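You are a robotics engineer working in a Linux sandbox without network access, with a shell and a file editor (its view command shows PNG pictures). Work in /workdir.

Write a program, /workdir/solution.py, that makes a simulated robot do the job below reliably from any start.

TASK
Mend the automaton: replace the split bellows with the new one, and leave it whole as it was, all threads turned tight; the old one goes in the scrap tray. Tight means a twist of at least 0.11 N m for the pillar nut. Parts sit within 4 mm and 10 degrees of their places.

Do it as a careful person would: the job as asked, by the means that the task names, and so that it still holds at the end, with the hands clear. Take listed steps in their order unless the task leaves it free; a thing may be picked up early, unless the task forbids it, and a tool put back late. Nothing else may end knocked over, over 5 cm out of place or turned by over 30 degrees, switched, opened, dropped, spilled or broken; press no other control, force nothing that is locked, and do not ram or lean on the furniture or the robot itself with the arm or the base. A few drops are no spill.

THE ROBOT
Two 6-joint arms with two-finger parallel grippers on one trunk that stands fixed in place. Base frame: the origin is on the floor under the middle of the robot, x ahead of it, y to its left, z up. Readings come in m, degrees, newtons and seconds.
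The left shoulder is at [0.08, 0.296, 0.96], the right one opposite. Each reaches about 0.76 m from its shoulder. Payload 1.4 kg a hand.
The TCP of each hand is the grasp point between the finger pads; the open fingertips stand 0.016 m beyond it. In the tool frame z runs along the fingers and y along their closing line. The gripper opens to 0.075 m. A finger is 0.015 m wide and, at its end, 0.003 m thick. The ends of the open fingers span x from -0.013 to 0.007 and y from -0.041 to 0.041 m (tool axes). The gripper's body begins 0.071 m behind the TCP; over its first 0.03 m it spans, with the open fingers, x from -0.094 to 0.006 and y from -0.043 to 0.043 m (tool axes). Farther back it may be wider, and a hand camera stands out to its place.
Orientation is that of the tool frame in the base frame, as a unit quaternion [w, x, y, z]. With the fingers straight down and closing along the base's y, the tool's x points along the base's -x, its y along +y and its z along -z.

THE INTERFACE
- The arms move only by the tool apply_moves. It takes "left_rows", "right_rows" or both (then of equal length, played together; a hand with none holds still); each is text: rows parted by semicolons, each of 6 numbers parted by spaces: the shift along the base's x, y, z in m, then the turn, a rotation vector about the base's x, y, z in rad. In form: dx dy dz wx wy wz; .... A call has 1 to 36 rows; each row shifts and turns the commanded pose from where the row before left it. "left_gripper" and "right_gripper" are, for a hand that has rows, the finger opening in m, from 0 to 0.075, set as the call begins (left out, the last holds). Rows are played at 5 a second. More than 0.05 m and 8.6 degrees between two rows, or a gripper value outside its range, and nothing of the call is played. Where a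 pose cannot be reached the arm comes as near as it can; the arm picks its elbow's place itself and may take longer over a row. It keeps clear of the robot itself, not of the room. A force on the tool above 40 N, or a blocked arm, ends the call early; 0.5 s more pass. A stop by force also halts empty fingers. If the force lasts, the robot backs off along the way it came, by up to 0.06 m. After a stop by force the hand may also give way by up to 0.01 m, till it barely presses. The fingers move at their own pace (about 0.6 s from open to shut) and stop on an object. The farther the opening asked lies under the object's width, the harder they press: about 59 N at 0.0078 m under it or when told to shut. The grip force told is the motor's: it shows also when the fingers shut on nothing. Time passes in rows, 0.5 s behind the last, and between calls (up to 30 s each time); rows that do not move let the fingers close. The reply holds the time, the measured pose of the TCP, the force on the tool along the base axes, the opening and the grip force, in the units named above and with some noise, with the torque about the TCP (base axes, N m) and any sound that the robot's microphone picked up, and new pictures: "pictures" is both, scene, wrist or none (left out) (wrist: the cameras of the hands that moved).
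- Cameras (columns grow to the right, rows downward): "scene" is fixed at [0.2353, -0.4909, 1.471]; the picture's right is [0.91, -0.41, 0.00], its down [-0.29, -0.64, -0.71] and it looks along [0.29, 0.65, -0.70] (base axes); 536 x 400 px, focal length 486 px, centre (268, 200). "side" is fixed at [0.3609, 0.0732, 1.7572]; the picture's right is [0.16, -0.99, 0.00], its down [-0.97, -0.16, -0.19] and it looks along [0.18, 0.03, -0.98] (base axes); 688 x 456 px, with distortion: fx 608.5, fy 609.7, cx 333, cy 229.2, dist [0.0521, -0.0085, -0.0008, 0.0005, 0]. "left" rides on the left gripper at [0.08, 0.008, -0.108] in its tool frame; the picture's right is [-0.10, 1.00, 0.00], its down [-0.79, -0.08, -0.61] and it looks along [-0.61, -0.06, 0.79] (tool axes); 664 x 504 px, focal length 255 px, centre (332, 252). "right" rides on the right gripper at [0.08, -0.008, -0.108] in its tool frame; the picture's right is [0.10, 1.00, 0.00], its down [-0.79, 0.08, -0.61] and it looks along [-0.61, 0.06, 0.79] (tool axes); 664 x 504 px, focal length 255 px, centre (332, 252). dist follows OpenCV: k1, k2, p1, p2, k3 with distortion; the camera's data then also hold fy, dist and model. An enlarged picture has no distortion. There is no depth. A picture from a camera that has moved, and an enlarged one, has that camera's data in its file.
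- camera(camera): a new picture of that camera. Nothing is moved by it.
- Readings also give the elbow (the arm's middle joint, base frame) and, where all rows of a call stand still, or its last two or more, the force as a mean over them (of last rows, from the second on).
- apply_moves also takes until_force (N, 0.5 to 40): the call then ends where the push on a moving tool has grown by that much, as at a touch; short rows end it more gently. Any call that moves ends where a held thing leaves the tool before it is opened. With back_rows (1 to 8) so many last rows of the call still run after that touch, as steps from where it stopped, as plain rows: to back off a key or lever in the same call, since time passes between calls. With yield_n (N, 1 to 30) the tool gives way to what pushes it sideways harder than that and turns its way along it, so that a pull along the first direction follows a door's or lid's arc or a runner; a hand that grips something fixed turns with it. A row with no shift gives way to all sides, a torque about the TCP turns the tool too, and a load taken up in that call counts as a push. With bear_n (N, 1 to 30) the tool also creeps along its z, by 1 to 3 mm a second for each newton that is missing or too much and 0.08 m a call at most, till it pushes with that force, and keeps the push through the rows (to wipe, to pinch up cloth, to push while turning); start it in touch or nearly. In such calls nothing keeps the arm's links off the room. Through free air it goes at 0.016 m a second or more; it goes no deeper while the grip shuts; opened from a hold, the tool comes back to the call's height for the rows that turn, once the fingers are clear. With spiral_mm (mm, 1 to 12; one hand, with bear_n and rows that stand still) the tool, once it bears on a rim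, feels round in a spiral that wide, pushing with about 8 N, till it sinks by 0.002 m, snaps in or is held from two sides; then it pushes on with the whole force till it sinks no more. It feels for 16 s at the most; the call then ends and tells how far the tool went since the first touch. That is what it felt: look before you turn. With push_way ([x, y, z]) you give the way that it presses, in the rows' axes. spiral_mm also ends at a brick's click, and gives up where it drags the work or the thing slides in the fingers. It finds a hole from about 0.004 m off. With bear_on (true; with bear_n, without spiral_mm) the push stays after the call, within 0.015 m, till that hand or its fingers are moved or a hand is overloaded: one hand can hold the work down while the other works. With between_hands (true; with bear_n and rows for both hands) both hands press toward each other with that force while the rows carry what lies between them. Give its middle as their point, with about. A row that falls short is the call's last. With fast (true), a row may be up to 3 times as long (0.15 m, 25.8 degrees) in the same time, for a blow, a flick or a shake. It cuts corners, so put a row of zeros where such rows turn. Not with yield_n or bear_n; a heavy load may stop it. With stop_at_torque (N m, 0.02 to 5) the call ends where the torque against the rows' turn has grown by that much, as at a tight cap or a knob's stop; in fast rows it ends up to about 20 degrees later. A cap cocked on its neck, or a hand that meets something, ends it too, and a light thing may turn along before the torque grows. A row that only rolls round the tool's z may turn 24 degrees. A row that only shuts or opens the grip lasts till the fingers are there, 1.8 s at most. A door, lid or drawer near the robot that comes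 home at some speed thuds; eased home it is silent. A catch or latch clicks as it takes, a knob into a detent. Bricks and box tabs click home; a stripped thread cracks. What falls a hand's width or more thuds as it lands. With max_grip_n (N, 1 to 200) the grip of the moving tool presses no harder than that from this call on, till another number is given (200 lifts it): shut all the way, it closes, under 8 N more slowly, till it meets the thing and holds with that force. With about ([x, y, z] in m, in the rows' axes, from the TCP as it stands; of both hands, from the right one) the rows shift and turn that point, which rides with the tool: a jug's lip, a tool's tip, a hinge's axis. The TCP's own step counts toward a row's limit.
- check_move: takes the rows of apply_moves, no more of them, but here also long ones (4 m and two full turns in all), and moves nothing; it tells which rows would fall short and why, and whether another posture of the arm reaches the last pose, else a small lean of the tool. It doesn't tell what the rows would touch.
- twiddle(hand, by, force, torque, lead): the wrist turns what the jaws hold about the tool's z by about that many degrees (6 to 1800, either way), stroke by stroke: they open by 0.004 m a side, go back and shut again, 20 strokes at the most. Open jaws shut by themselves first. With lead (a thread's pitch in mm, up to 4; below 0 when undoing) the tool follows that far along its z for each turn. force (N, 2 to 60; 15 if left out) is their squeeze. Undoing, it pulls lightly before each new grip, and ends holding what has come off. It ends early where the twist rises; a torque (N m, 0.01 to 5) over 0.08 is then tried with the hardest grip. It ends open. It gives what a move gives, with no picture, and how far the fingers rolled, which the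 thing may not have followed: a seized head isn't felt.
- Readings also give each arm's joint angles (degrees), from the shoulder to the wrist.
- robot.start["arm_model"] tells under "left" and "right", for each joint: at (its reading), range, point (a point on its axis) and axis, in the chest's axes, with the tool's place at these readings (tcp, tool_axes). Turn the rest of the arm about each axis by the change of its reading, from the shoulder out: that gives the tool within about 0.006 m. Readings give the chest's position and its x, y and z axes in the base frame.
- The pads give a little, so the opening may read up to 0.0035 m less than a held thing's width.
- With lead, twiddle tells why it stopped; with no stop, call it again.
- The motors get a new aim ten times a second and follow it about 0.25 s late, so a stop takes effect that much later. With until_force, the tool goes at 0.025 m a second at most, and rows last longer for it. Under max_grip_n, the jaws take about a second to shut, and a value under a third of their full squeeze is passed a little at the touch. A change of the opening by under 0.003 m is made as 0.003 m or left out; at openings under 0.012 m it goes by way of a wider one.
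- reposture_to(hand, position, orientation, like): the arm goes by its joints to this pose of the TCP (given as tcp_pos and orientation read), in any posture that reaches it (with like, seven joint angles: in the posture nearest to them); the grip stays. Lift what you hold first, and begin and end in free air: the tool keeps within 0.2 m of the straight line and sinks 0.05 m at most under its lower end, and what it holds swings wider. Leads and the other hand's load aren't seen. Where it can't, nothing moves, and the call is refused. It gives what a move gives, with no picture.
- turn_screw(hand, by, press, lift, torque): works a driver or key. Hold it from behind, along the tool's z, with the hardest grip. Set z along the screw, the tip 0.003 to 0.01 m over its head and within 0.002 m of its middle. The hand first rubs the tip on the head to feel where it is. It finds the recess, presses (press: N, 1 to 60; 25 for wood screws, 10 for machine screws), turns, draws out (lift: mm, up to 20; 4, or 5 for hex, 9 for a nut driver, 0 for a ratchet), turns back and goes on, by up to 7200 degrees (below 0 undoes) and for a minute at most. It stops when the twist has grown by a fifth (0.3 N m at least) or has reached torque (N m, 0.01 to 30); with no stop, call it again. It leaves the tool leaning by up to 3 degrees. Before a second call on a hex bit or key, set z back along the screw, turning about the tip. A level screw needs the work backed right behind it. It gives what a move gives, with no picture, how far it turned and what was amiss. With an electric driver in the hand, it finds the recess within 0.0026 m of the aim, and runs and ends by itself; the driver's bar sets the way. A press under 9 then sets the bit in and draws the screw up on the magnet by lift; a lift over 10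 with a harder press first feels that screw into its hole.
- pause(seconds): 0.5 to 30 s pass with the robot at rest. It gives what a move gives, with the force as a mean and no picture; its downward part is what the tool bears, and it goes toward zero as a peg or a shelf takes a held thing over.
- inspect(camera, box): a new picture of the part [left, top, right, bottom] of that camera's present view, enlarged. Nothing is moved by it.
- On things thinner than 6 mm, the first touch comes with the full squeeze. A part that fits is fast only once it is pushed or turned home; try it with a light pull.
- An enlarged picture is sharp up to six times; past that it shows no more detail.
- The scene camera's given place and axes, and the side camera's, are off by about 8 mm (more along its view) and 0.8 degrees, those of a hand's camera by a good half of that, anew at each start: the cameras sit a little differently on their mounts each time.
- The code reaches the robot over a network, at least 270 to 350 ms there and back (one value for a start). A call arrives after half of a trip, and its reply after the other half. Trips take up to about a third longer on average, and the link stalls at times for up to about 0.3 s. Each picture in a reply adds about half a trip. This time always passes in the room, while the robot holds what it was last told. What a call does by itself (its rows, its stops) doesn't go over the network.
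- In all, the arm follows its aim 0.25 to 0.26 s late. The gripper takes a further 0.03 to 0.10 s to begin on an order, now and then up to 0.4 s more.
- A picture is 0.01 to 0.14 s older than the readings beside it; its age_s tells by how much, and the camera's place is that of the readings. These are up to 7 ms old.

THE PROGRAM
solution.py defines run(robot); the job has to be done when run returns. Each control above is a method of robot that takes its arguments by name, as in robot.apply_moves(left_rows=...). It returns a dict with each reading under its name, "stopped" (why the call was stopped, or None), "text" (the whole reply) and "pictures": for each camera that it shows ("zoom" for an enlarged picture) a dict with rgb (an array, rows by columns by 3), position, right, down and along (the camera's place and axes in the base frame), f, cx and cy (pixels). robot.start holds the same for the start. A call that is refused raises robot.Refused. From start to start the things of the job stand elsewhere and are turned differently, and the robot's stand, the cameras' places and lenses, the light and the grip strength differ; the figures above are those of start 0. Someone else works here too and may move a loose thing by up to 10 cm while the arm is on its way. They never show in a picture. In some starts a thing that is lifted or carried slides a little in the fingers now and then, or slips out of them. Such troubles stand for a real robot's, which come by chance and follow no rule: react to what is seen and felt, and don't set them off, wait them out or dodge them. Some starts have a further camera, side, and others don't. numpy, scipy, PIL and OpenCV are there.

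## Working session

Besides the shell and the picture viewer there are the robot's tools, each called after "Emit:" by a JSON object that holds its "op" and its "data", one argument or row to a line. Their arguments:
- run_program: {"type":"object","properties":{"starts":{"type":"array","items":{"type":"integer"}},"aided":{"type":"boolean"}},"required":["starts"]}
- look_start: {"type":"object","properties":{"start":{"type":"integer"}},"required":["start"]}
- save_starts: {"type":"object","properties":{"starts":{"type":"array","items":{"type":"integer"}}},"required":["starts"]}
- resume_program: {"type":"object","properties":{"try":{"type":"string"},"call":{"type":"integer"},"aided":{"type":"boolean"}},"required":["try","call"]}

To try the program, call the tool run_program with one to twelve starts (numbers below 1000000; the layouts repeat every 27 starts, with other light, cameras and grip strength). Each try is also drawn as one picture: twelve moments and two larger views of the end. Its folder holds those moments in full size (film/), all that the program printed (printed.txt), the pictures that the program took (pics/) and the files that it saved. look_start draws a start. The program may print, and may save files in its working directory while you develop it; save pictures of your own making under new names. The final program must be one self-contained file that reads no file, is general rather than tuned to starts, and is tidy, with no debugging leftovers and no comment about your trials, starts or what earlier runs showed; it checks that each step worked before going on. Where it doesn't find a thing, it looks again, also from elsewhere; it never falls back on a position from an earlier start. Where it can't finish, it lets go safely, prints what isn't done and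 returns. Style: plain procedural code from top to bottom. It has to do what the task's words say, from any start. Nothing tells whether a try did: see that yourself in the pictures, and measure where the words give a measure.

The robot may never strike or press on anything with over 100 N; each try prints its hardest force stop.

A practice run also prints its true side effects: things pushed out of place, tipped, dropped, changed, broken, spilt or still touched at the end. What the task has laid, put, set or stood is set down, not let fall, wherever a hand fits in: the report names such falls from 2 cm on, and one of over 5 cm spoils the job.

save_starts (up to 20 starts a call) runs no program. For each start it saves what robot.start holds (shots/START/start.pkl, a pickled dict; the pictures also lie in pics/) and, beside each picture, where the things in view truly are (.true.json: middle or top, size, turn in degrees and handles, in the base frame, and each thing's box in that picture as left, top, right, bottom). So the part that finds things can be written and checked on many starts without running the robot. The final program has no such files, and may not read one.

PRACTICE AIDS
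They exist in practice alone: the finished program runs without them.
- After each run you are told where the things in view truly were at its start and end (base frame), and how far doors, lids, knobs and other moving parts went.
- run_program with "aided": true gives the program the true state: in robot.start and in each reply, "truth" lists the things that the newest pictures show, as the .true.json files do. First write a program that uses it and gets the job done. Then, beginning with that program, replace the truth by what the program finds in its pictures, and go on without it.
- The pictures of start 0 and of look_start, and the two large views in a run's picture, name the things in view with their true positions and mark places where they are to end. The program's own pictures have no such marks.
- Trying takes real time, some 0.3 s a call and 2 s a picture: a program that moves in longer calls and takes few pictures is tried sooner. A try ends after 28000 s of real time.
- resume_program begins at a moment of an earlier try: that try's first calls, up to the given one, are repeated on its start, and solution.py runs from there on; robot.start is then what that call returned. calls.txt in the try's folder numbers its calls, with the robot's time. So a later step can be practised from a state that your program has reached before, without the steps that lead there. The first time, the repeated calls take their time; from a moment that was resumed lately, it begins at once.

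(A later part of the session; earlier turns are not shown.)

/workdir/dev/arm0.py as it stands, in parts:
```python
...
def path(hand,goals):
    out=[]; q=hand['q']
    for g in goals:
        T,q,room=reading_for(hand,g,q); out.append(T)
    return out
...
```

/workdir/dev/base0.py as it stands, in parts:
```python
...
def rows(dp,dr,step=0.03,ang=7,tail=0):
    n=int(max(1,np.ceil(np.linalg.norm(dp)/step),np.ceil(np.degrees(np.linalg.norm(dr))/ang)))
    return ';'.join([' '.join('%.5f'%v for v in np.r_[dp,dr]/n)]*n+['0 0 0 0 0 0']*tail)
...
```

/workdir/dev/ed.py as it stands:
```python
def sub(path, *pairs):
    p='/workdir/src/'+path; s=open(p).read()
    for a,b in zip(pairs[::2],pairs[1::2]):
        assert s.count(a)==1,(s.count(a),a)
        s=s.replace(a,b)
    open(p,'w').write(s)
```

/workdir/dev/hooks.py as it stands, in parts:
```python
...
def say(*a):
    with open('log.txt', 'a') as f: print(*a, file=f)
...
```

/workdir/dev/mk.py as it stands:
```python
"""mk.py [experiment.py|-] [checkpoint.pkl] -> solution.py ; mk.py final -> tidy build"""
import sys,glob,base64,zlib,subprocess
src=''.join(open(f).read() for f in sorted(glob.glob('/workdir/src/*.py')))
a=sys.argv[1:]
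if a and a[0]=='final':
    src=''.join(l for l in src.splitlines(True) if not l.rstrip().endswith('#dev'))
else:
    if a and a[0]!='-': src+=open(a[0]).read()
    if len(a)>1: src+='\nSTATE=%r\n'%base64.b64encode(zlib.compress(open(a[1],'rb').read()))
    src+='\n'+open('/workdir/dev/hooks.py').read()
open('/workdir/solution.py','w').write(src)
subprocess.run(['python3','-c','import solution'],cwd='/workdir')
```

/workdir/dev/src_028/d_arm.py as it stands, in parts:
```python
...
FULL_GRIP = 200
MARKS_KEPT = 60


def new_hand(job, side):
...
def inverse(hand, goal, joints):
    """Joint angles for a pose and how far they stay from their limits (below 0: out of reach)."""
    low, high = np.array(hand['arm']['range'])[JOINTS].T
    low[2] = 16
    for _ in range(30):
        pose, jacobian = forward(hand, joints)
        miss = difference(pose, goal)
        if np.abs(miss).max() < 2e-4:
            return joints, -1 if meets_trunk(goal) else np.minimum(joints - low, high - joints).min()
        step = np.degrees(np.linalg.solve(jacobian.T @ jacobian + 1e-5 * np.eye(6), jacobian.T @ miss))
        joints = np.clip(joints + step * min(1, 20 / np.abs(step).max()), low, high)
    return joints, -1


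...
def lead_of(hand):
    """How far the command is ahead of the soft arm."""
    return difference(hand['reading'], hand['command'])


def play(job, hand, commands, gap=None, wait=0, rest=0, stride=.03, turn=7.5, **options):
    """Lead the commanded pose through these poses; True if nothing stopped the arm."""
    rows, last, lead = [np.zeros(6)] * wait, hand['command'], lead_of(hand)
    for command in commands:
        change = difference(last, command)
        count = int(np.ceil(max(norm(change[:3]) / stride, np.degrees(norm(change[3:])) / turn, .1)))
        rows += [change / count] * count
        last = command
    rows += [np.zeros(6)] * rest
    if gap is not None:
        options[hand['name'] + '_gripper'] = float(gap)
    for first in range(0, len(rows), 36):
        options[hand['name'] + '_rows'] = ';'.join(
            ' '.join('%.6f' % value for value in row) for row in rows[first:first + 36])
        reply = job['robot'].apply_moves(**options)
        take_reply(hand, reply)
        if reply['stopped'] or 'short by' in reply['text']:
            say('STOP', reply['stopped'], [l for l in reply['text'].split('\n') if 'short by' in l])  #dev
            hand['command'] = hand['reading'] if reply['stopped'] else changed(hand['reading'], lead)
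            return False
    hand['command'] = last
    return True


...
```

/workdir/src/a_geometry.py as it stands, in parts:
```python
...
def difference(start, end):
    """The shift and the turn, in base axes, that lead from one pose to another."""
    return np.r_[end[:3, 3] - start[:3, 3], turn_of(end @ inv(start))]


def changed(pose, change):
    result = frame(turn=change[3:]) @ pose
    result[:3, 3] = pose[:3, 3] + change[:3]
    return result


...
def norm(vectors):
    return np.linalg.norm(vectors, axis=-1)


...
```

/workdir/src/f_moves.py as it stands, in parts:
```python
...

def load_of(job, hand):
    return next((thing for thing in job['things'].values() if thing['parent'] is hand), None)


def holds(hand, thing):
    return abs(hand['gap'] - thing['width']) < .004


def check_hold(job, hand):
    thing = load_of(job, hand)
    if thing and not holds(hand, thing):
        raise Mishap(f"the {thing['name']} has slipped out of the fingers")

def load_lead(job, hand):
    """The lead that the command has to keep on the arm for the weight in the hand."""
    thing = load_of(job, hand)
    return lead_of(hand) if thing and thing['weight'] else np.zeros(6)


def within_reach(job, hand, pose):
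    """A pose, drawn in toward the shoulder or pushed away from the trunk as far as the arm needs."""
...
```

```bash
cd /workdir && cat > dev/e19.py <<'E'

# ---- rounding probe
def run(robot):
    def mv(row, n=1, **k): return robot.apply_moves(left_rows=';'.join([row] * n), **k)
    def gauge(tag):
        P = []
        for way in (1, -1, 1, -1):
            a = '%f %f %f 0 0 0' % ((.01 * way,) * 3); b = '%f %f %f 0 0 0' % ((-.01 * way,) * 3)
            r = mv(';'.join([a, a, b, b, '0 0 0 0 0 0', '0 0 0 0 0 0'])); P.append(np.r_[np.array(r['left_tcp_pos']) * 1000, r['left_joint angles'][-1]])
        say(tag, np.mean(P, 0))
    gauge('start'); gauge('again')
    for _ in range(5): mv('0 0.00004 0 0 0 0.0004', 36)
    gauge('+7.2 mm y, 4.1 deg')
    for _ in range(5): mv('0 0.00104 0 0 0 0.00404', 36); mv('0 -0.001 0 0 0 -0.004', 36)
    gauge('+7.2 mm y, .41 deg')
    for k in range(3):
        for _ in range(100): mv('0 0.001 0 0 0 0;0 -0.001 0 0 0 0')
        gauge('100 calls')
E
python3 dev/mk.py dev/e19.py
```

```text
(no output)
```

Emit:
{"op": "run_program", "data": {
  "starts": [108],
  "aided": true
}}

```text
start 108: the program ran to its end; ended at 545 s after 343 calls; force stops 0; side effects: none; picture: runs/037_start108/film.png
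truly, at the start (base frame, m): great wheel middle [0.538, 0.17, 0.772], turned -90.0 degrees; song pinion middle [0.519, 0.139, 0.774], turned -90.0 degrees; new bellows middle [0.635, 0.173, 0.765], turned 129.0 degrees; top plate middle [0.53, 0.14, 0.809], turned -90.0 degrees; pillar nut middle [0.53, 0.202, 0.811], turned -90.0 degrees; pillar nut middle [0.53, 0.078, 0.811], turned -90.0 degrees; clockwork finch middle [0.531, 0.152, 0.837], turned -90.0 degrees; split bellows middle [0.53, 0.104, 0.789], turned -90.0 degrees; scrap top [0.476, -0.131, 0.744], turned -54.0 degrees; scrap tray middle [0.476, -0.131, 0.751], turned -54.0 degrees; movement bed middle [0.53, 0.14, 0.779], turned -90.0 degrees; finch rest middle [0.554, 0.423, 0.749], turned -87.0 degrees
truly, at the end (base frame, m): great wheel middle [0.538, 0.17, 0.772], turned -90.0 degrees; song pinion middle [0.519, 0.139, 0.774], turned -90.0 degrees; new bellows middle [0.635, 0.173, 0.765], turned 129.0 degrees; top plate middle [0.53, 0.14, 0.809], turned -90.0 degrees; pillar nut middle [0.53, 0.202, 0.811], turned -90.0 degrees; pillar nut middle [0.53, 0.078, 0.811], turned -90.0 degrees; clockwork finch middle [0.531, 0.152, 0.837], turned -90.0 degrees; split bellows middle [0.53, 0.104, 0.789], turned -90.0 degrees; scrap top [0.476, -0.131, 0.744], turned -54.0 degrees; scrap tray middle [0.476, -0.131, 0.751], turned -54.0 degrees; movement bed middle [0.53, 0.14, 0.779], turned -90.0 degrees; finch rest middle [0.554, 0.423, 0.749], turned -87.0 degrees
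```

```bash
cd /workdir && cat runs/037_start108/log.txt
```

```text
start [ 323.68  267.6  1001.93    5.78]
again [ 323.45  266.9  1001.67    5.92]
+7.2 mm y, 4.1 deg [ 323.12  267.02 1002.07    8.88]
+7.2 mm y, .41 deg [ 323.83  267.9  1002.22    8.85]
100 calls [ 324.05  267.07 1002.1     9.02]
100 calls [ 323.95  267.15 1001.2     9.  ]
100 calls [ 323.55  267.4  1002.08    8.93]
END wall 291
```

```bash
cd /workdir && cat dev/ed.py && python3 - <<'E'
import sys; sys.path.insert(0,'dev')
from ed import sub
sub('d_arm.py','''    rows, last, lead = [np.zeros(6)] * wait, hand['command'], lead_of(hand)
    for command in commands:
        change = difference(last, command)
        count = int(np.ceil(max(norm(change[:3]) / stride, np.degrees(norm(change[3:])) / turn, .1)))
        rows += [change / count] * count
        last = command
''','''    rows, last, lead = [np.zeros(6)] * wait, hand['command'], load_lead(job, hand)
    for command in commands:
        change = difference(last, command)
        count = int(np.ceil(max(norm(change[:3]) / stride, np.degrees(norm(change[3:])) / turn, .1)))
        for left in range(count, 0, -1):
            rows.append(np.round(difference(last, command) / left, 4))
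            last = changed(last, rows[-1])
''',"'%.6f' % value","'%.4f' % value",
'''    low[2] = 16
''','''    low[2] = LEAST_ELBOW
''','''MARKS_KEPT = 60
''','''MARKS_KEPT = 60
LEAST_ELBOW = 24  # at this reading the arm is some millimetres short of its full length
''','''def play(job,''','''def load_of(job, hand):
    return next((thing for thing in job['things'].values() if thing['parent'] is hand), None)


def load_lead(job, hand):
    """The lead that the command has to keep on the arm for the weight in the hand."""
    thing = load_of(job, hand)
    return lead_of(hand) if thing and thing['weight'] else np.zeros(6)


def play(job,''')
sub('f_moves.py','''def load_of(job, hand):
    return next((thing for thing in job['things'].values() if thing['parent'] is hand), None)


''','','''def load_lead(job, hand):
    """The lead that the command has to keep on the arm for the weight in the hand."""
    thing = load_of(job, hand)
    return lead_of(hand) if thing and thing['weight'] else np.zeros(6)


''','')
E
python3 dev/lg.py runs/034_start138 "= lay_aside right nut" 400 | sed -n '1,22p;75,140p' | cut -c1-150
```

```text
def sub(path, *pairs):
    p='/workdir/src/'+path; s=open(p).read()
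    for a,b in zip(pairs[::2],pairs[1::2]):
        assert s.count(a)==1,(s.count(a),a)
        s=s.replace(a,b)
    open(p,'w').write(s)
===== lay_aside right nut 471.3
PLAN [1 314 15 -105 -35]
 go height 0.155
 #64 l bed q 0.95 reach 0.012 [-0.8 0.8 1.1 -0.3 -0.1 -0.4]
 go height 0.035
 #65 l bed q 0.96 reach 0.005 [-1.2 -1.3 0.4 -0 -0.7 -0.3]
 go height 0.035
 #66 l bed q 0.96 reach 0.005 [-0.2 -1.4 -0.6 -0.1 0.2 -0.5]
 go height 0.035
 #67 l bed q 0.95 reach 0.012 [-0.6 -0.7 0 -0 -0 -0.3]
 #68 l bed q 0.95 reach 0.005 [0.2 0.2 0.1 -0 -0 -0.2]
 #69 l bed q 0.95 reach 0.005 [-0.4 -0.6 0.1 0 -0 -0.1]
 round t 510.5 pinch [0.2 -62.1 75.6] yaw -35 lag [-0 1.1 -3 ] F [0.9 -0.4 1.0] Tz 0.05 gap 0.0324 thing [-0 -62 64.3 -0 0 -0 ] 
 SW r open yaw -105 off [0.4 -0.2 2.1] F [-1.9 0.2 0.1] Tz 0.02 gap 0.0324 rise 0.00 t 514.1
 SW r settled yaw -105 off [0.3 -0.4 0.8] F [-7.3 3.6 1.2] Tz 0.01 gap 0.0324 rise 0.00 t 515.2
 #70 l bed q 0.91 reach 0.005 [0.5 -0.7 -0.7 0.2 -0.3 -0.2]
 SW r open yaw -35 off [0.1 -0.3 -2.8] F [5.7 -2.3 -0.7] Tz -0.1 gap 0.0324 rise 0.00 t 519.1
 SW r settled yaw -35 off [-0.3 -0.3 -1.8] F [1.3 -0.9 -1.2] Tz -0.03 gap 0.0324 rise 0.00 t 520.3
 #71 l bed q 0.96 reach 0.005 [0.5 1 -0.1 0 -0 0.1]
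 SW r open yaw -35 off [-0.9 -0.2 -1.6] F [-2.1 2.4 -1 ] Tz -0.01 gap 0.0324 rise 0.00 t 523.0
 SW r settled yaw -35 off [-0.9 -0.2 -1.6] F [-2.1 2.4 -1 ] Tz -0.01 gap 0.0324 rise 0.00 t 523.0
 #72 l bed q 0.95 reach 0.005 [0.5 0.1 0.2 -0 0.1 -0 ]
 SW r open yaw -105 off [0.8 -0.5 2 ] F [-6 3.4 0.2] Tz 0.04 gap 0.0324 rise 2.33 t 638.6
 SW r settled yaw -105 off [-0.1 0.1 -0.4] F [-2.1 -0.5 0.4] Tz 0.07 gap 0.0324 rise 2.33 t 643.0
 SW r shut yaw -35 off [0.3 -0.5 -0.8] F [-0.2 0.5 -1.9] Tz -0.09 gap 0.024 rise 2.33 t 646.6
 SW r open yaw -105 off [2.9 -1.1 2.8] F [6.3 -2.6 -0.4] Tz 0.05 gap 0.0319 rise 2.49 t 649.5
 SW r settled yaw -105 off [0.3 0.1 0.9] F [0.4 -1.1 0.6] Tz -0.01 gap 0.0319 rise 2.49 t 651.6
 SW r shut yaw -35 off [1.3 -0.5 0.2] F [-4.9 2.8 -1.6] Tz -0.07 gap 0.0223 rise 2.49 t 655.1
 SW r open yaw -105 off [1.9 -1.7 2.3] F [-3.3 1.2 0.6] Tz 0.02 gap 0.0324 rise 2.64 t 657.9
 SW r settled yaw -105 off [-0.3 -0.7 -0.4] F [-3.1 1.1 0.5] Tz 0.03 gap 0.0324 rise 2.64 t 661.1
 SW r shut yaw -35 off [0.1 -0.7 -0.8] F [-0.6 1.8 -1.6] Tz -0.03 gap 0.024 rise 2.64 t 664.5
 SW r open yaw -105 off [3.1 -1.9 2.1] F [-7.8 3.3 -0.1] Tz 0.08 gap 0.0319 rise 2.80 t 667.2
 SW r settled yaw -105 off [-0.5 0.3 1.5] F [0.7 -0.5 1.1] Tz 0.03 gap 0.0319 rise 2.80 t 669.5
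 SW r shut yaw -35 off [0.1 -1 1 ] F [5.8 -3 0.2] Tz -0.07 gap 0.0226 rise 2.80 t 673.1
 SW r open yaw -105 off [1.8 -1.4 1.6] F [-0.9 1 0.1] Tz 0.05 gap 0.0324 rise 2.96 t 675.8
 SW r settled yaw -105 off [-0 -0.9 0.9] F [-6.2 2.3 -0.1] Tz 0.02 gap 0.0324 rise 2.96 t 678.0
 SW r shut yaw -35 off [0.3 -0.7 0.4] F [-1.8 1.9 -1.2] Tz -0.07 gap 0.024 rise 2.96 t 681.3
 SW r open yaw -35 off [0.4 -0.6 0.4] F [1.1 0 -0.2] Tz -0.04 gap 0.0319 rise 3.11 t 683.3
 SW r settled yaw -35 off [0.4 -0.6 0.4] F [1.1 0 -0.2] Tz -0.04 gap 0.0319 rise 3.11 t 683.3
 #76 l bed q 0.95 reach 0.005 [0.5 0.2 0.1 -0 -0 0.3]
 #77 l right nut q 0.99 reach 0.003 [-0.2 -0.3 -0.1 0.4 -0.2 -0 ]
 rise 3.03 (thought 3.11)
 SW r open yaw -105 off [2.3 -1.6 2.7] F [3.7 -1.9 -0.9] Tz 0.05 gap 0.0319 rise 3.11 t 687.7
 SW r settled yaw -105 off [-0.2 0 0.1] F [-1.8 1.1 0 ] Tz 0.0 gap 0.0319 rise 3.11 t 689.9
 SW r shut yaw -35 off [2 -0.8 -0.2] F [7.7 -1.8 0.4] Tz -0.09 gap 0.0223 rise 3.11 t 693.2
 SW r open yaw -105 off [1.5 -1.1 2.1] F [5.9 -3.9 0.3] Tz 0.01 gap 0.0324 rise 3.27 t 696.0
 SW r settled yaw -105 off [-0 0.4 -0 ] F [1.2 -1.4 0.8] Tz 0.0 gap 0.0324 rise 3.27 t 701.5
 SW r shut yaw -35 off [0.2 -0.5 -0.7] F [0.6 1.1 -2.1] Tz -0.02 gap 0.024 rise 3.27 t 704.8
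 SW r open yaw -105 off [3 -1.7 3.4] F [-3.4 2 -0.4] Tz 0.0 gap 0.0319 rise 3.42 t 707.6
 SW r settled yaw -105 off [0.5 -0.7 1.4] F [-1.7 0.2 1 ] Tz 0.04 gap 0.0319 rise 3.42 t 709.8
 SW r shut yaw -35 off [2 -0.6 -0.3] F [1.4 -0.1 -1.1] Tz -0.07 gap 0.0223 rise 3.42 t 713.1
 SW r open yaw -105 off [3.5 -2.6 2.1] F [-6.9 5 0.6] Tz -0.04 gap 0.0324 rise 3.58 t 715.9
 SW r settled yaw -105 off [0.4 -0.4 1.5] F [-2.1 -0.2 0.8] Tz 0.03 gap 0.0324 rise 3.58 t 718.0
 SW r shut yaw -35 off [1 -0.9 1 ] F [3.9 -1.4 0 ] Tz -0.08 gap 0.024 rise 3.58 t 721.4
 SW r open yaw -105 off [2.5 -2.8 2.6] F [0.7 -0.4 -0.2] Tz 0.06 gap 0.0319 rise 3.73 t 724.1
 SW r settled yaw -105 off [0.5 -0 -0.1] F [-2.9 1.2 0.3] Tz 0.01 gap 0.0319 rise 3.73 t 727.4
 SW r shut yaw -35 off [1.3 -0.8 -0.7] F [-4.7 3.3 -0.9] Tz -0.07 gap 0.0223 rise 3.73 t 730.8
 SW r open yaw -105 off [3.3 -3 2.5] F [-1.3 1 -0.6] Tz 0.01 gap 0.0324 rise 3.89 t 733.5
 SW r settled yaw -105 off [0.1 -1 1.3] F [-1.9 0.1 -0.1] Tz 0.0 gap 0.0324 rise 3.89 t 735.7
 SW r shut yaw -35 off [0.8 -0.3 0.9] F [8.4 -4.1 0 ] Tz -0.06 gap 0.024 rise 3.89 t 739.1
 SW r open yaw -105 off [2.9 -2.9 2.2] F [-5.6 2.3 0.1] Tz 0.02 gap 0.0319 rise 4.04 t 742.1
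 SW r settled yaw -105 off [-0.5 0 -0.3] F [-0.4 0.3 0.1] Tz -0.01 gap 0.0319 rise 4.04 t 745.4
 SW r shut yaw -35 off [1.1 -0.7 0.1] F [4.1 -1.7 -0.3] Tz -0.1 gap 0.0223 rise 4.04 t 748.8
 SW r open yaw -105 off [3.3 -1.8 1.7] F [3.7 -2.6 0.1] Tz 0.02 gap 0.0324 rise 4.20 t 751.5
 SW r settled yaw -105 off [0 -0.5 0.5] F [-2.4 0.2 -0.4] Tz 0.02 gap 0.0324 rise 4.20 t 754.9
 SW r shut yaw -35 off [0.6 -0.9 0.5] F [4 -1.9 -1.2] Tz -0.07 gap 0.0238 rise 4.20 t 758.3
 SW r open yaw -105 off [2.1 -3 2.3] F [-6.3 2.8 0.3] Tz 0.07 gap 0.0317 rise 4.36 t 761.0
 SW r settled yaw -105 off [-0 0.2 0.9] F [0.6 0.5 0.7] Tz 0.01 gap 0.0317 rise 4.36 t 764.3
 SW r shut yaw -35 off [-0.3 -1.1 0.1] F [5.4 -1.6 -1.2] Tz -0.07 gap 0.0233 rise 4.36 t 767.6
 SW r open yaw -105 off [3.9 -3.7 2.4] F [-0.1 0.3 -1.1] Tz 0.06 gap 0.0324 rise 4.51 t 770.5
 SW r settled yaw -105 off [0.2 0.3 0.4] F [6.2 -6 -1.8] Tz 0.08 gap 0.0324 rise 4.51 t 772.7
 SW r shut yaw -35 off [0.3 -1 -1.2] F [3.2 -0.8 0 ] Tz -0.02 gap 0.0233 rise 4.51 t 776.5
 SW r open yaw -35 off [-1 -1.2 -1.5] F [2.2 -1.8 -0.7] Tz -0.05 gap 0.0322 rise 4.67 t 778.5
 SW r settled yaw -35 off [-0.9 0.3 0.5] F [-5.4 2.8 -0.5] Tz 0.03 gap 0.0322 rise 4.67 t 781.7
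 #78 l bed q 0.96 reach 0.005 [-0.1 -0.9 0.3 0.1 -0.1 0.1]
 #79 l right nut q 0.98 reach 0.003 [-0.2 -0.2 -0.2 0.3 -0.1 -0 ]
 rise 4.50 (thought 4.67)
 SW r open yaw -105 off [3.1 -2.8 2.4] F [0.2 -0.1 0.3] Tz 0.08 gap 0.0322 rise 4.67 t 786.1
 SW r settled yaw -105 off [-0.2 -1 0.7] F [-2.1 1 -0.1] Tz 0.03 gap 0.0322 rise 4.67 t 788.4
 SW r shut yaw -35 off [-0.4 -1.2 0.8] F [6.9 -3.7 -0.2] Tz -0.05 gap 0.0238 rise 4.67 t 792.3
 SW r open yaw -105 off [3.1 -3 2.9] F [-4.1 2 -0.7] Tz 0.05 gap 0.0317 rise 4.82 t 794.8
 SW r settled yaw -105 off [-0.4 -1.3 -2.7] F [-7.6 3.5 0.8] Tz 0.02 gap 0.0317 rise 4.82 t 801.5
 SW r shut yaw -35 off [-1.8 -2.2 -1.3] F [2 -0.9 0.5] Tz -0.03 gap 0.0226 rise 4.82 t 805.3
 SW r open yaw -105 off [2.9 -2.4 2.7] F [1.3 -1 -0.9] Tz 0.05 gap 0.0326 rise 4.98 t 808.0
 SW r settled yaw -105 off [0.5 -0.8 0.1] F [-8.5 3 0.9] Tz 0.03 gap 0.0326 rise 4.98 t 810.2
 SW r shut yaw -35 off [0 -1.6 -0.1] F [-5.6 3.4 -0.1] Tz -0.03 gap 0.024 rise 4.98 t 813.6
 SW r open yaw -105 off [2.4 -3.3 2.8] F [2 -1.8 -0.7] Tz 0.02 gap 0.0319 rise 5.00 t 816.1
 SW r settled yaw -105 off [0.2 -0.5 0.3] F [-1.9 -0.9 0 ] Tz 0.02 gap 0.0319 rise 5.00 t 819.4
```

```bash
cd /workdir && sed -n '362,460p' runs/034_start138/log.txt | sed -E 's/ +/ /g' | grep -v "SW r open" | cut -c1-165
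```

```text
 SW r shut yaw -35 off [-0.7 -2.5 -0.4] F [-5.7 4.1 0.4] Tz -0.03 gap 0.023 rise 5.00 t 842.9
 SW r settled yaw -105 off [ 0.1 -0.6 -0. ] F [-7.7 2.8 1.1] Tz 0.05 gap 0.0322 rise 5.00 t 848.6
 SW r shut yaw -35 off [-0.9 -1.8 -0.3] F [-4.4 3.7 -1.7] Tz -0.1 gap 0.0238 rise 5.00 t 851.9
 SW r settled yaw -105 off [ 0. -0.1 0.3] F [-1. 1.2 -0.4] Tz 0.03 gap 0.0317 rise 5.00 t 857.9
 SW r shut yaw -35 off [-0.3 -2.4 -0. ] F [ 1.8 -0.2 0.6] Tz 0.0 gap 0.0226 rise 5.00 t 861.7
 SW r settled yaw -105 off [ 0.3 -0.5 0.8] F [-2.3 1. 0. ] Tz 0.05 gap 0.0326 rise 5.00 t 866.6
 SW r shut yaw -35 off [15. -1.8 2.1] F [ 9.1 -4.7 -2.6] Tz 0.05 gap 0.0168 rise 5.00 t 871.8
MISHAP the right nut can't be turned
===== lay_aside right nut 871.8
 #80 look l bed q 0.96 reach 0.012 [ 0.6 1.6 -0.5 -0.1 -0.1 0.1]
 #81 look l bed q 0.96 reach 0.005 [ 0.1 0.3 -0.1 -0.1 -0. 0.2]
 #82 look l right nut q 0.98 reach 0.005 [ 0.6 -0.6 -1.7 0.8 -0.1 1.2]
PLAN [ 1. 321. 15. -105. -30.]
 go height 0.035
 #83 look l bed q 0.93 reach 0.012 [-1.2 -0.9 0.2 -0.3 -0. -0.2]
 go height 0.035
 #84 look l bed q 0.93 reach 0.005 [ 0.6 1.4 0.2 -0.4 -0.2 0.4]
 go height 0.035
 #85 look l bed q 0.96 reach 0.005 [-0.4 -1.2 -0.2 0.1 -0.1 -0.1]
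 go height 0.035
 #86 look l bed q 0.93 reach 0.012 [-0.1 0.6 0. -0.2 -0.2 -0.3]
 #87 look l bed q 0.96 reach 0.005 [ 0.2 -0.2 0.1 0. -0. 0. ]
 #88 look l bed q 0.95 reach 0.005 [ 0.5 -0.5 -0.1 0.1 -0.1 0.1]
 round t 914.3 pinch [ -0.3 -62.2 78. ] yaw -30 lag [ 5.3 3.3 -2.7] F [-1.2, -0.3, 0.4] Tz 0.03 gap 0.0317 thing [ 0. -62. 67.6 -0. 0. -0. ] 
 SW r settled yaw -105 off [-0.3 -0.1 0.6] F [-2.2 1. 0.8] Tz 0.0 gap 0.0317 rise 3.33 t 921.0
 #89 look l bed q 0.81 reach 0.005 [ 0.5 0.7 -1.2 0.1 0.7 -0.1]
 SW r settled yaw -30 off [-0.9 0.1 0.8] F [-0.9 0.4 -0.6] Tz 0.02 gap 0.0317 rise 3.33 t 929.1
 #90 look l bed q 0.95 reach 0.005 [-0.4 -0.1 0.8 -0. -0.2 0. ]
 SW r settled yaw -30 off [-0.6 -0.6 1.4] F [-1.2 0.6 0. ] Tz -0.01 gap 0.0317 rise 3.33 t 934.9
 #91 look l bed q 0.94 reach 0.005 [-0. 0.1 -0.1 0. -0.2 0.1]
 #92 look l right nut q 0.98 reach 0.003 [-0.1 -0.4 1.2 0.4 -0.4 0.1]
 rise 4.56 (thought 3.33)
 SW r settled yaw -105 off [ 0.8 -0.5 -1.3] F [ 6.8 -3.8 -0.7] Tz 0.05 gap 0.0317 rise 3.33 t 942.7
STOP stopped in row 8 (left hand): the torque grew by the amount asked; the commanded pose is now the measured one []
 SW r shut yaw -30 off [ 0.2 -2.7 -2.3] F [ 0.4 -0.4 -0.6] Tz -0.02 gap 0.0238 rise 3.33 t 945.5
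MISHAP the right nut can't be turned
===== lay_aside right nut 945.5
 #93 look l bed q 0.94 reach 0.012 [ 0.9 1.6 -0.1 -0.4 0.1 0.3]
 #94 look l bed q 0.97 reach 0.005 [ 0.3 0.5 -0.1 -0.4 0.1 0.3]
 #95 look l right nut q 0.99 reach 0.005 [-0.1 0.6 1.4 0.4 -0.2 0.1]
HOLD right nut yaw -32 tilt 15 ease 1
 go height 0.035
 #96 look l bed q 0.95 reach 0.012 [ 0.4 0.7 0.1 -0.2 -0.1 0.1]
 #97 look l bed q 0.96 reach 0.005 [-0.3 -0.5 -0. -0.1 0. 0. ]
 #98 look l bed q 0.94 reach 0.005 [ 0.2 0.6 0.1 0. -0. 0.2]
 round t 971.6 pinch [ 0.2 -61.3 80.6] yaw -30 lag [ 0. -1.2 2.7] F [1.1, -0.1, -0.6] Tz 0.0 gap 0.0317 thing [ -0.1 -61.4 69.1 0.4 -0.2 0.1] 
 closed t 972.9 pinch [ -0.7 -62.1 80.4] yaw -30 lag [ 0.9 -0.5 2.9] F [-0.1, -0.2, 0.1] Tz 0.02 gap 0.0228 thing [ -0.1 -61.4 69.1 0.4 -0.2 0.1] 
 lift t 974.8 pinch [ -0.7 -61.9 80.7] yaw -30 lag [ 1. -0.8 10.6] F [-0.8, 0.2, -3.6] Tz -0.03 gap 0.0228 thing [ -0.5 -61.9 69.3 0.4 -0.2 0.1] 
 lift t 976.8 pinch [ -6.1 -60.5 85.3] yaw -30 lag [ 6.3 -2.3 21.4] F [-2.3, 0.8, -8.4] Tz -0.01 gap 0.0223 thing [ -6.3 -60.5 74. 0.7 1.6 0.3] 
MISHAP the right nut is stuck
===== lay_aside right nut 980.4
 #99 look l bed q 0.95 reach 0.012 [ 5.4 0.6 -0.4 -0.1 -0. 2. ]
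 #100 look l bed q 0.97 reach 0.005 [ 0.6 -0.1 -0.1 0. 0.1 1.6]
 #101 look l right nut q 0.96 reach 0.005 [-1.1 -0.2 0.8 -0.9 -0.6 1.7]
PLAN [ 1. 321. 15. -105. -30.]
 go height 0.035
 #102 look l bed q 0.94 reach 0.012 [ 0.5 0.4 0.4 -0.1 -0.1 1.5]
 go height 0.035
 #103 look l bed q 0.96 reach 0.005 [ 0.2 0.4 0.3 -0. -0.4 1.9]
 go height 0.035
 #104 look l bed q 0.96 reach 0.005 [ 0.8 -0.4 -0.6 0.1 0.2 1.4]
 go height 0.035
 #105 look l bed q 0.93 reach 0.012 [-0.4 0.7 0.7 -0.3 -0.1 0.9]
 #106 look l bed q 0.96 reach 0.005 [ 0.7 -0.2 -0.3 -0.1 -0. 1.3]
 #107 look l bed q 0.95 reach 0.005 [ 2. 1.3 0.5 0.1 -0. 1.5]
 round t 1026.0 pinch [ 0.7 -62.5 79.2] yaw -30 lag [-0.9 -2. -0.5] F [0.5, -0.6, 0.0] Tz -0.02 gap 0.0324 thing [ -0. -62. 69.3 -0. 0. -0. ] 
 SW r settled yaw -105 off [0.3 0.1 0.7] F [ 0.6 -0.4 0.6] Tz 0.03 gap 0.0324 rise 5.00 t 1031.1
 #108 look l bed q 0.95 reach 0.005 [-0. 0.2 -0.1 0.3 -0.4 1.2]
 SW r settled yaw -30 off [-0.3 0.5 -0.1] F [ 0.4 0.8 -1.3] Tz -0.02 gap 0.0324 rise 5.00 t 1037.8
 #109 look l bed q 0.95 reach 0.005 [ 0. 0.2 -0.8 -0.2 0.2 0.7]
 SW r settled yaw -30 off [-0.5 0.3 -0.4] F [-1.2 0. 0.1] Tz 0.0 gap 0.0324 rise 5.00 t 1042.8
 #110 look l bed q 0.95 reach 0.005 [ 0.8 -0.1 0.1 0. 0.1 0.8]
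 #111 look l right nut q 0.99 reach 0.003 [-0.3 -0.5 -0.5 0.4 -0.3 0. ]
 rise 4.51 (thought 5.00)
 SW r settled yaw -105 off [-0.5 -0.2 0.8] F [ 0. -0.3 0.9] Tz 0.0 gap 0.0324 rise 5.00 t 1048.8
 SW r shut yaw -30 off [-0. 0.3 0.5] F [-5.6 3.1 -0.6] Tz -0.05 gap 0.0235 rise 5.00 t 1052.2
 SW r settled yaw -105 off [-0.7 -0.1 1.2] F [-1.1 1.5 0.3] Tz 0.0 gap 0.0317 rise 5.00 t 1055.1
 SW r shut yaw -30 off [0.4 0.4 0.8] F [ 0. -0.2 0.6] Tz -0.06 gap 0.024 rise 5.00 t 1058.7
 SW r settled yaw -105 off [-0. -0.1 1.3] F [ 5.8 -3.3 -0.6] Tz -0.05 gap 0.0319 rise 5.00 t 1061.7
 SW r shut yaw -30 off [-0.5 -0. 0.7] F [-0.2 -0.3 0.8] Tz -0.03 gap 0.0226 rise 5.00 t 1065.1
 SW r settled yaw -105 off [-0.3 0. 0.1] F [ 1.2 -0.8 0. ] Tz 0.06 gap 0.0326 rise 5.00 t 1067.8
 SW r shut yaw -30 off [0.2 0.6 0.3] F [ 2.3 -3.4 1.2] Tz 0.01 gap 0.0238 rise 5.00 t 1071.5
 SW r settled yaw -105 off [-0.8 -0.2 1.4] F [-0.8 0.2 1.4] Tz 0.06 gap 0.0317 rise 5.00 t 1075.5
 SW r shut yaw -30 off [0. 0.5 1.1] F [2.8 0. 0.8] Tz -0.02 gap 0.0238 rise 5.00 t 1078.8
```

```bash
cd /workdir && sed -n '535,580p' runs/034_start122/log.txt | sed -E 's/ +/ /g' | cut -c1-170; echo; sed -n '518,545p' runs/034_start124/log.txt | sed -E 's/ +/ /g' | cut -c1-170; cat dev/mont.py
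```

```text
CHECKPOINT 5 call 681 wall 2431
===== put_in plate 1252.9
HOLD plate yaw 87 tilt 20 ease 1
HOLD plate yaw 87 tilt 20 ease 1
 go height 0.095
 #101 look l bed q -1.00 reach 0.012 [-0. 0. 0. -0. -0. -0.]
 #102 look l plate q 0.99 reach 0.012 [ 0. -0.5 1.5 -3.2 0.2 0.3]
 #103 look l plate q 0.99 reach 0.005 [-0. -5.3 0.5 -2.2 -0.3 -0. ]
 #104 look l plate q 0.98 reach 0.005 [ 0.7 -1.3 0.9 -1.5 0.3 0.1]
 round t 1278.7 pinch [-134.7 237.1 11.5] yaw 91 lag [ 0.4 3.7 -1.1] F [-0.2, 0.6, 0.0] Tz -0.03 gap 0.0618 thing [-135.5 206.8 -0. -0. -0. 0.6] 
 sink t 1279.7 pinch [-135.6 237.3 10.7] yaw 91 lag [ 0.8 3.8 -2.3] F [-1.7, -1.2, 1.0] Tz -0.01 gap 0.0618 
 sink t 1280.8 pinch [-136. 236.7 9.2] yaw 91 lag [ 1.1 4.5 -2.8] F [1.1, 0.7, 1.7] Tz 0.0 gap 0.0614 
 sink t 1281.8 pinch [-135.8 237.4 9.1] yaw 91 lag [ 1.1 4.3 -4.7] F [-1.6, -0.8, 2.4] Tz 0.02 gap 0.0618 
 sink t 1282.8 pinch [-135.5 237.3 8.9] yaw 91 lag [ 0.7 4.5 -6.5] F [-2.7, -1.0, 3.5] Tz 0.07 gap 0.0618 
 sink t 1283.8 pinch [-135.5 237.5 8.9] yaw 91 lag [ 0.6 4.5 -8.5] F [0.2, 1.7, 4.9] Tz 0.0 gap 0.0618 
 closed t 1285.6 pinch [-136.6 237. 9. ] yaw 91 lag [ 1.7 5. -8.6] F [-0.8, 0.5, 5.7] Tz 0.02 gap 0.0454 thing [-135.5 206.8 -0. -0. -0. 0.6] 
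 lift t 1287.4 pinch [-137. 236.7 9.3] yaw 90 lag [ 2.2 5.3 -0.9] F [0.8, 0.6, -0.6] Tz 0.02 gap 0.0454 thing [-136.8 206.5 0.3 -0.1 0.2 0.4] 
 lift t 1289.5 pinch [-138.1 240.6 17.3] yaw 90 lag [3.9 1.9 6.7] F [1.0, 0.2, -3.1] Tz -0.02 gap 0.0454 thing [-138. 210.7 7.5 1.6 0.2 0.4] 
 lift t 1291.7 pinch [-137.6 239.1 31. ] yaw 91 lag [ 4.9 -0.1 8.7] F [-0.2, -0.1, -3.3] Tz 0.0 gap 0.0454 thing [-137.4 209.1 21.4 1. 0.1 0.5] 
 lift t 1293.6 pinch [-136.1 237.3 40.1] yaw 91 lag [ 4.5 -0.3 9.6] F [-0.2, 0.0, -3.7] Tz -0.02 gap 0.0454 thing [-135.9 207.1 31. 0. 0.1 0.5] 
 #105 look l plate q 0.97 reach 0.002 [ 0.5 -1.3 0.5 -1.9 0.4 0.6]
 go height 0.065
STOP stopped in row 19 (left hand): the held thing left the tool; the commanded pose is now the measured one []
MISHAP the plate has slipped out of the fingers
===== put_in plate 1299.8
 #106 look l bed q 0.89 reach 0.012 [ 0.5 -0. 0.3 0.1 -0.4 -0.1]
 go height 0.035
 #107 look l bed q 0.99 reach 0.012 [ 0.4 -0.6 1.4 -0.1 -0.2 -0. ]
 comb 0.21 [0. 0. 1.] [478. 197. 165.]
 comb 0.16 [0. 0. 1.] [570. 356. 105.]
 comb 0.16 [0. 0. 1.] [536. 397. 15.]
 comb 0.25 [0. 0. 1.] [487. 205. 180.]
 #110 look l plate q 0.25 reach 0.015 [-3. -3. 10.7 -1.1 0.8 2.2]
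 #111 look l plate q 0.32 reach 0.015 [-4.1 2.9 10.3 1.9 -2.3 4.4]
 comb 0.12 [0. 0. 1.] [555. 341. 15.]
 #113 look l plate q 0.27 reach 0.015 [-7.4 9.9 3.6 0.1 0.3 -0.2]
 #114 look l plate q 0.33 reach 0.015 [-0. 3.9 -1.1 0.3 0.5 -0.2]
 comb 0.16 [0. 0. 1.] [ 538. 401. -165.]
 #116 look l plate q 0.26 reach 0.015 [ 0.2 0.8 0.2 0.3 -0.1 -0.2]
 #117 look l plate q 0.35 reach 0.015 [ 1.7 4.5 0.1 -0.1 0.2 -0.5]
 go height 0.035
 #118 look l bed q 0.92 reach 0.012 [-0.6 -0.1 1.5 -0. -0.3 -0.1]
 comb 0.21 [0. 0. 1.] [478. 201. -15.]
 comb 0.17 [0. 0. 1.] [549. 347. 15.]
 comb 0.15 [0. 0. 1.] [499. 335. -75.]
 comb 0.21 [0. 0. 1.] [486. 199. 0.]

 sink t 1144.3 pinch [-129.6 -31.1 7.9] yaw -89 lag [ 1.5 1.7 -2.7] F [-0.1, -0.3, 1.8] Tz 0.04 gap 0.0616 
 sink t 1145.3 pinch [-129.5 -30.9 7.7] yaw -89 lag [ 1.3 1.5 -4.5] F [-0.5, -0.1, 2.4] Tz 0.01 gap 0.0616 
 sink t 1146.4 pinch [-129.6 -31.1 7.7] yaw -89 lag [ 1.2 1.6 -6.5] F [0.0, -0.1, 2.5] Tz -0.01 gap 0.0616 
 sink t 1147.5 pinch [-130. -31.4 7.4] yaw -89 lag [ 1.5 1.9 -8.2] F [-5.0, 4.3, 5.3] Tz -0.01 gap 0.0614 
 closed t 1149.2 pinch [-129.4 -30.9 7.6] yaw -89 lag [ 0.8 1.4 -8.4] F [-2.1, 0.8, 3.0] Tz 0.01 gap 0.0452 thing [-130.3 -10.6 0.6 0. -0. 0.9] 
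 lift t 1151.1 pinch [-129.3 -30.9 8.1] yaw -89 lag [ 0.8 1.5 -0.9] F [0.0, 0.0, -0.3] Tz 0.03 gap 0.0454 thing [-129.6 -10.6 1.1 0. 0. 0.9] 
 lift t 1153.2 pinch [-134.8 -25.7 13. ] yaw -89 lag [ 6.2 -3.5 9.8] F [0.8, 0.9, -3.3] Tz -0.01 gap 0.0452 thing [-135.3 -5.2 6.4 1.3 1.3 1. ] 
STOP stopped in row 8 (left hand): the held thing left the tool; the commanded pose is now the measured one []
 lift t 1156.4 pinch [-128.2 -34. 36.2] yaw -89 lag [0. 0. 0.] F [-1.4, 0.7, 1.2] Tz 0.0 gap 0.0 thing [-128.5 -13.8 28.8 -0.8 -0.1 0.9] 
MISHAP the plate has slipped out of the fingers
===== put_in plate 1156.4
 #124 look l bed q 0.99 reach 0.012 [-0.7 -0.9 -0.9 -0.1 -0.4 0. ]
 go height 0.035
 #125 look l bed q 0.99 reach 0.012 [-0.7 -0.9 -0.1 0.2 -0.3 0.1]
 comb 0.52 [0. 0. 1.] [348. 26. 0.]
 comb 0.31 [0. 0. 1.] [348. 76. 180.]
 comb 0.27 [0. 0. 1.] [352. -45. 0.]
 comb 0.39 [0. 0. 1.] [353. 26. 180.]
 #128 look l plate q 0.92 reach 0.015 [-5.1 -0.3 2.1 -0.1 0.7 3.1]
 #129 look l plate q 0.99 reach 0.015 [-0.1 -0.3 2.2 -0. 0.7 3.1]
FOUND plate [350.34 25.79 742.23 -0. 0. 3.12] [0. 0. 1.]
 go height 0.035
 #130 look l bed q 0.99 reach 0.012 [-0.8 -1. -0.4 0.1 -0.2 0.1]
 finch [1.06 1.08 1.02 0.99 1.06 0.34 1.05 0.31] True
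HOLD plate yaw -87 tilt 10 ease 1
HOLD plate yaw -87 tilt 10 ease 1
 go height 0.035
 #132 look l bed q 0.97 reach 0.012 [-0.6 0.1 -0.1 -0.3 -0.2 -0.2]
"""mont.py RUN "[idx]" cols width [overlay 0/1]"""
import pickle,sys,numpy as np,cv2
def mont(ims,out,cols=3,w=None):
    if w: ims=[cv2.resize(i,(w,int(w*504/664)),interpolation=cv2.INTER_AREA) for i in ims]
    while len(ims)%cols: ims.append(np.zeros_like(ims[0]))
    cv2.imwrite(out,np.vstack([np.hstack(ims[i:i+cols]) for i in range(0,len(ims),cols)]))
def load(run):
    L=pickle.load(open(run+'/log.pkl','rb'))
    return L
def pic(l): return dict(l['pic'],rgb=cv2.imdecode(l['jpg'],1)[:,:,::-1])
def show(l,i,spots=None):
    im=cv2.imdecode(l['jpg'],1)
    if spots is not None:
        for u in spots: im[int(round(u[1])),int(round(u[0]))]=(0,255,0)
    im=cv2.resize(im,(664,504)); cv2.putText(im,'%d %s'%(i,l['tag']),(5,20),0,0.6,(0,255,0),2); return im
if __name__=='__main__':
    L=load(sys.argv[1]); a=sys.argv
    ims=[show(L[i],i,L[i].get('spots') if len(a)<6 or a[5]=='1' else None) for i in eval(a[2])]
    mont(ims,'/workdir/dev/out.png',int(a[3]) if len(a)>3 else 3,int(a[4]) if len(a)>4 else None)
```

```bash
cd /workdir && python3 dev/mont.py runs/034_start122 "[105,106,107,110,118,131]" 3 480 0
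```

```text
(no output)
```

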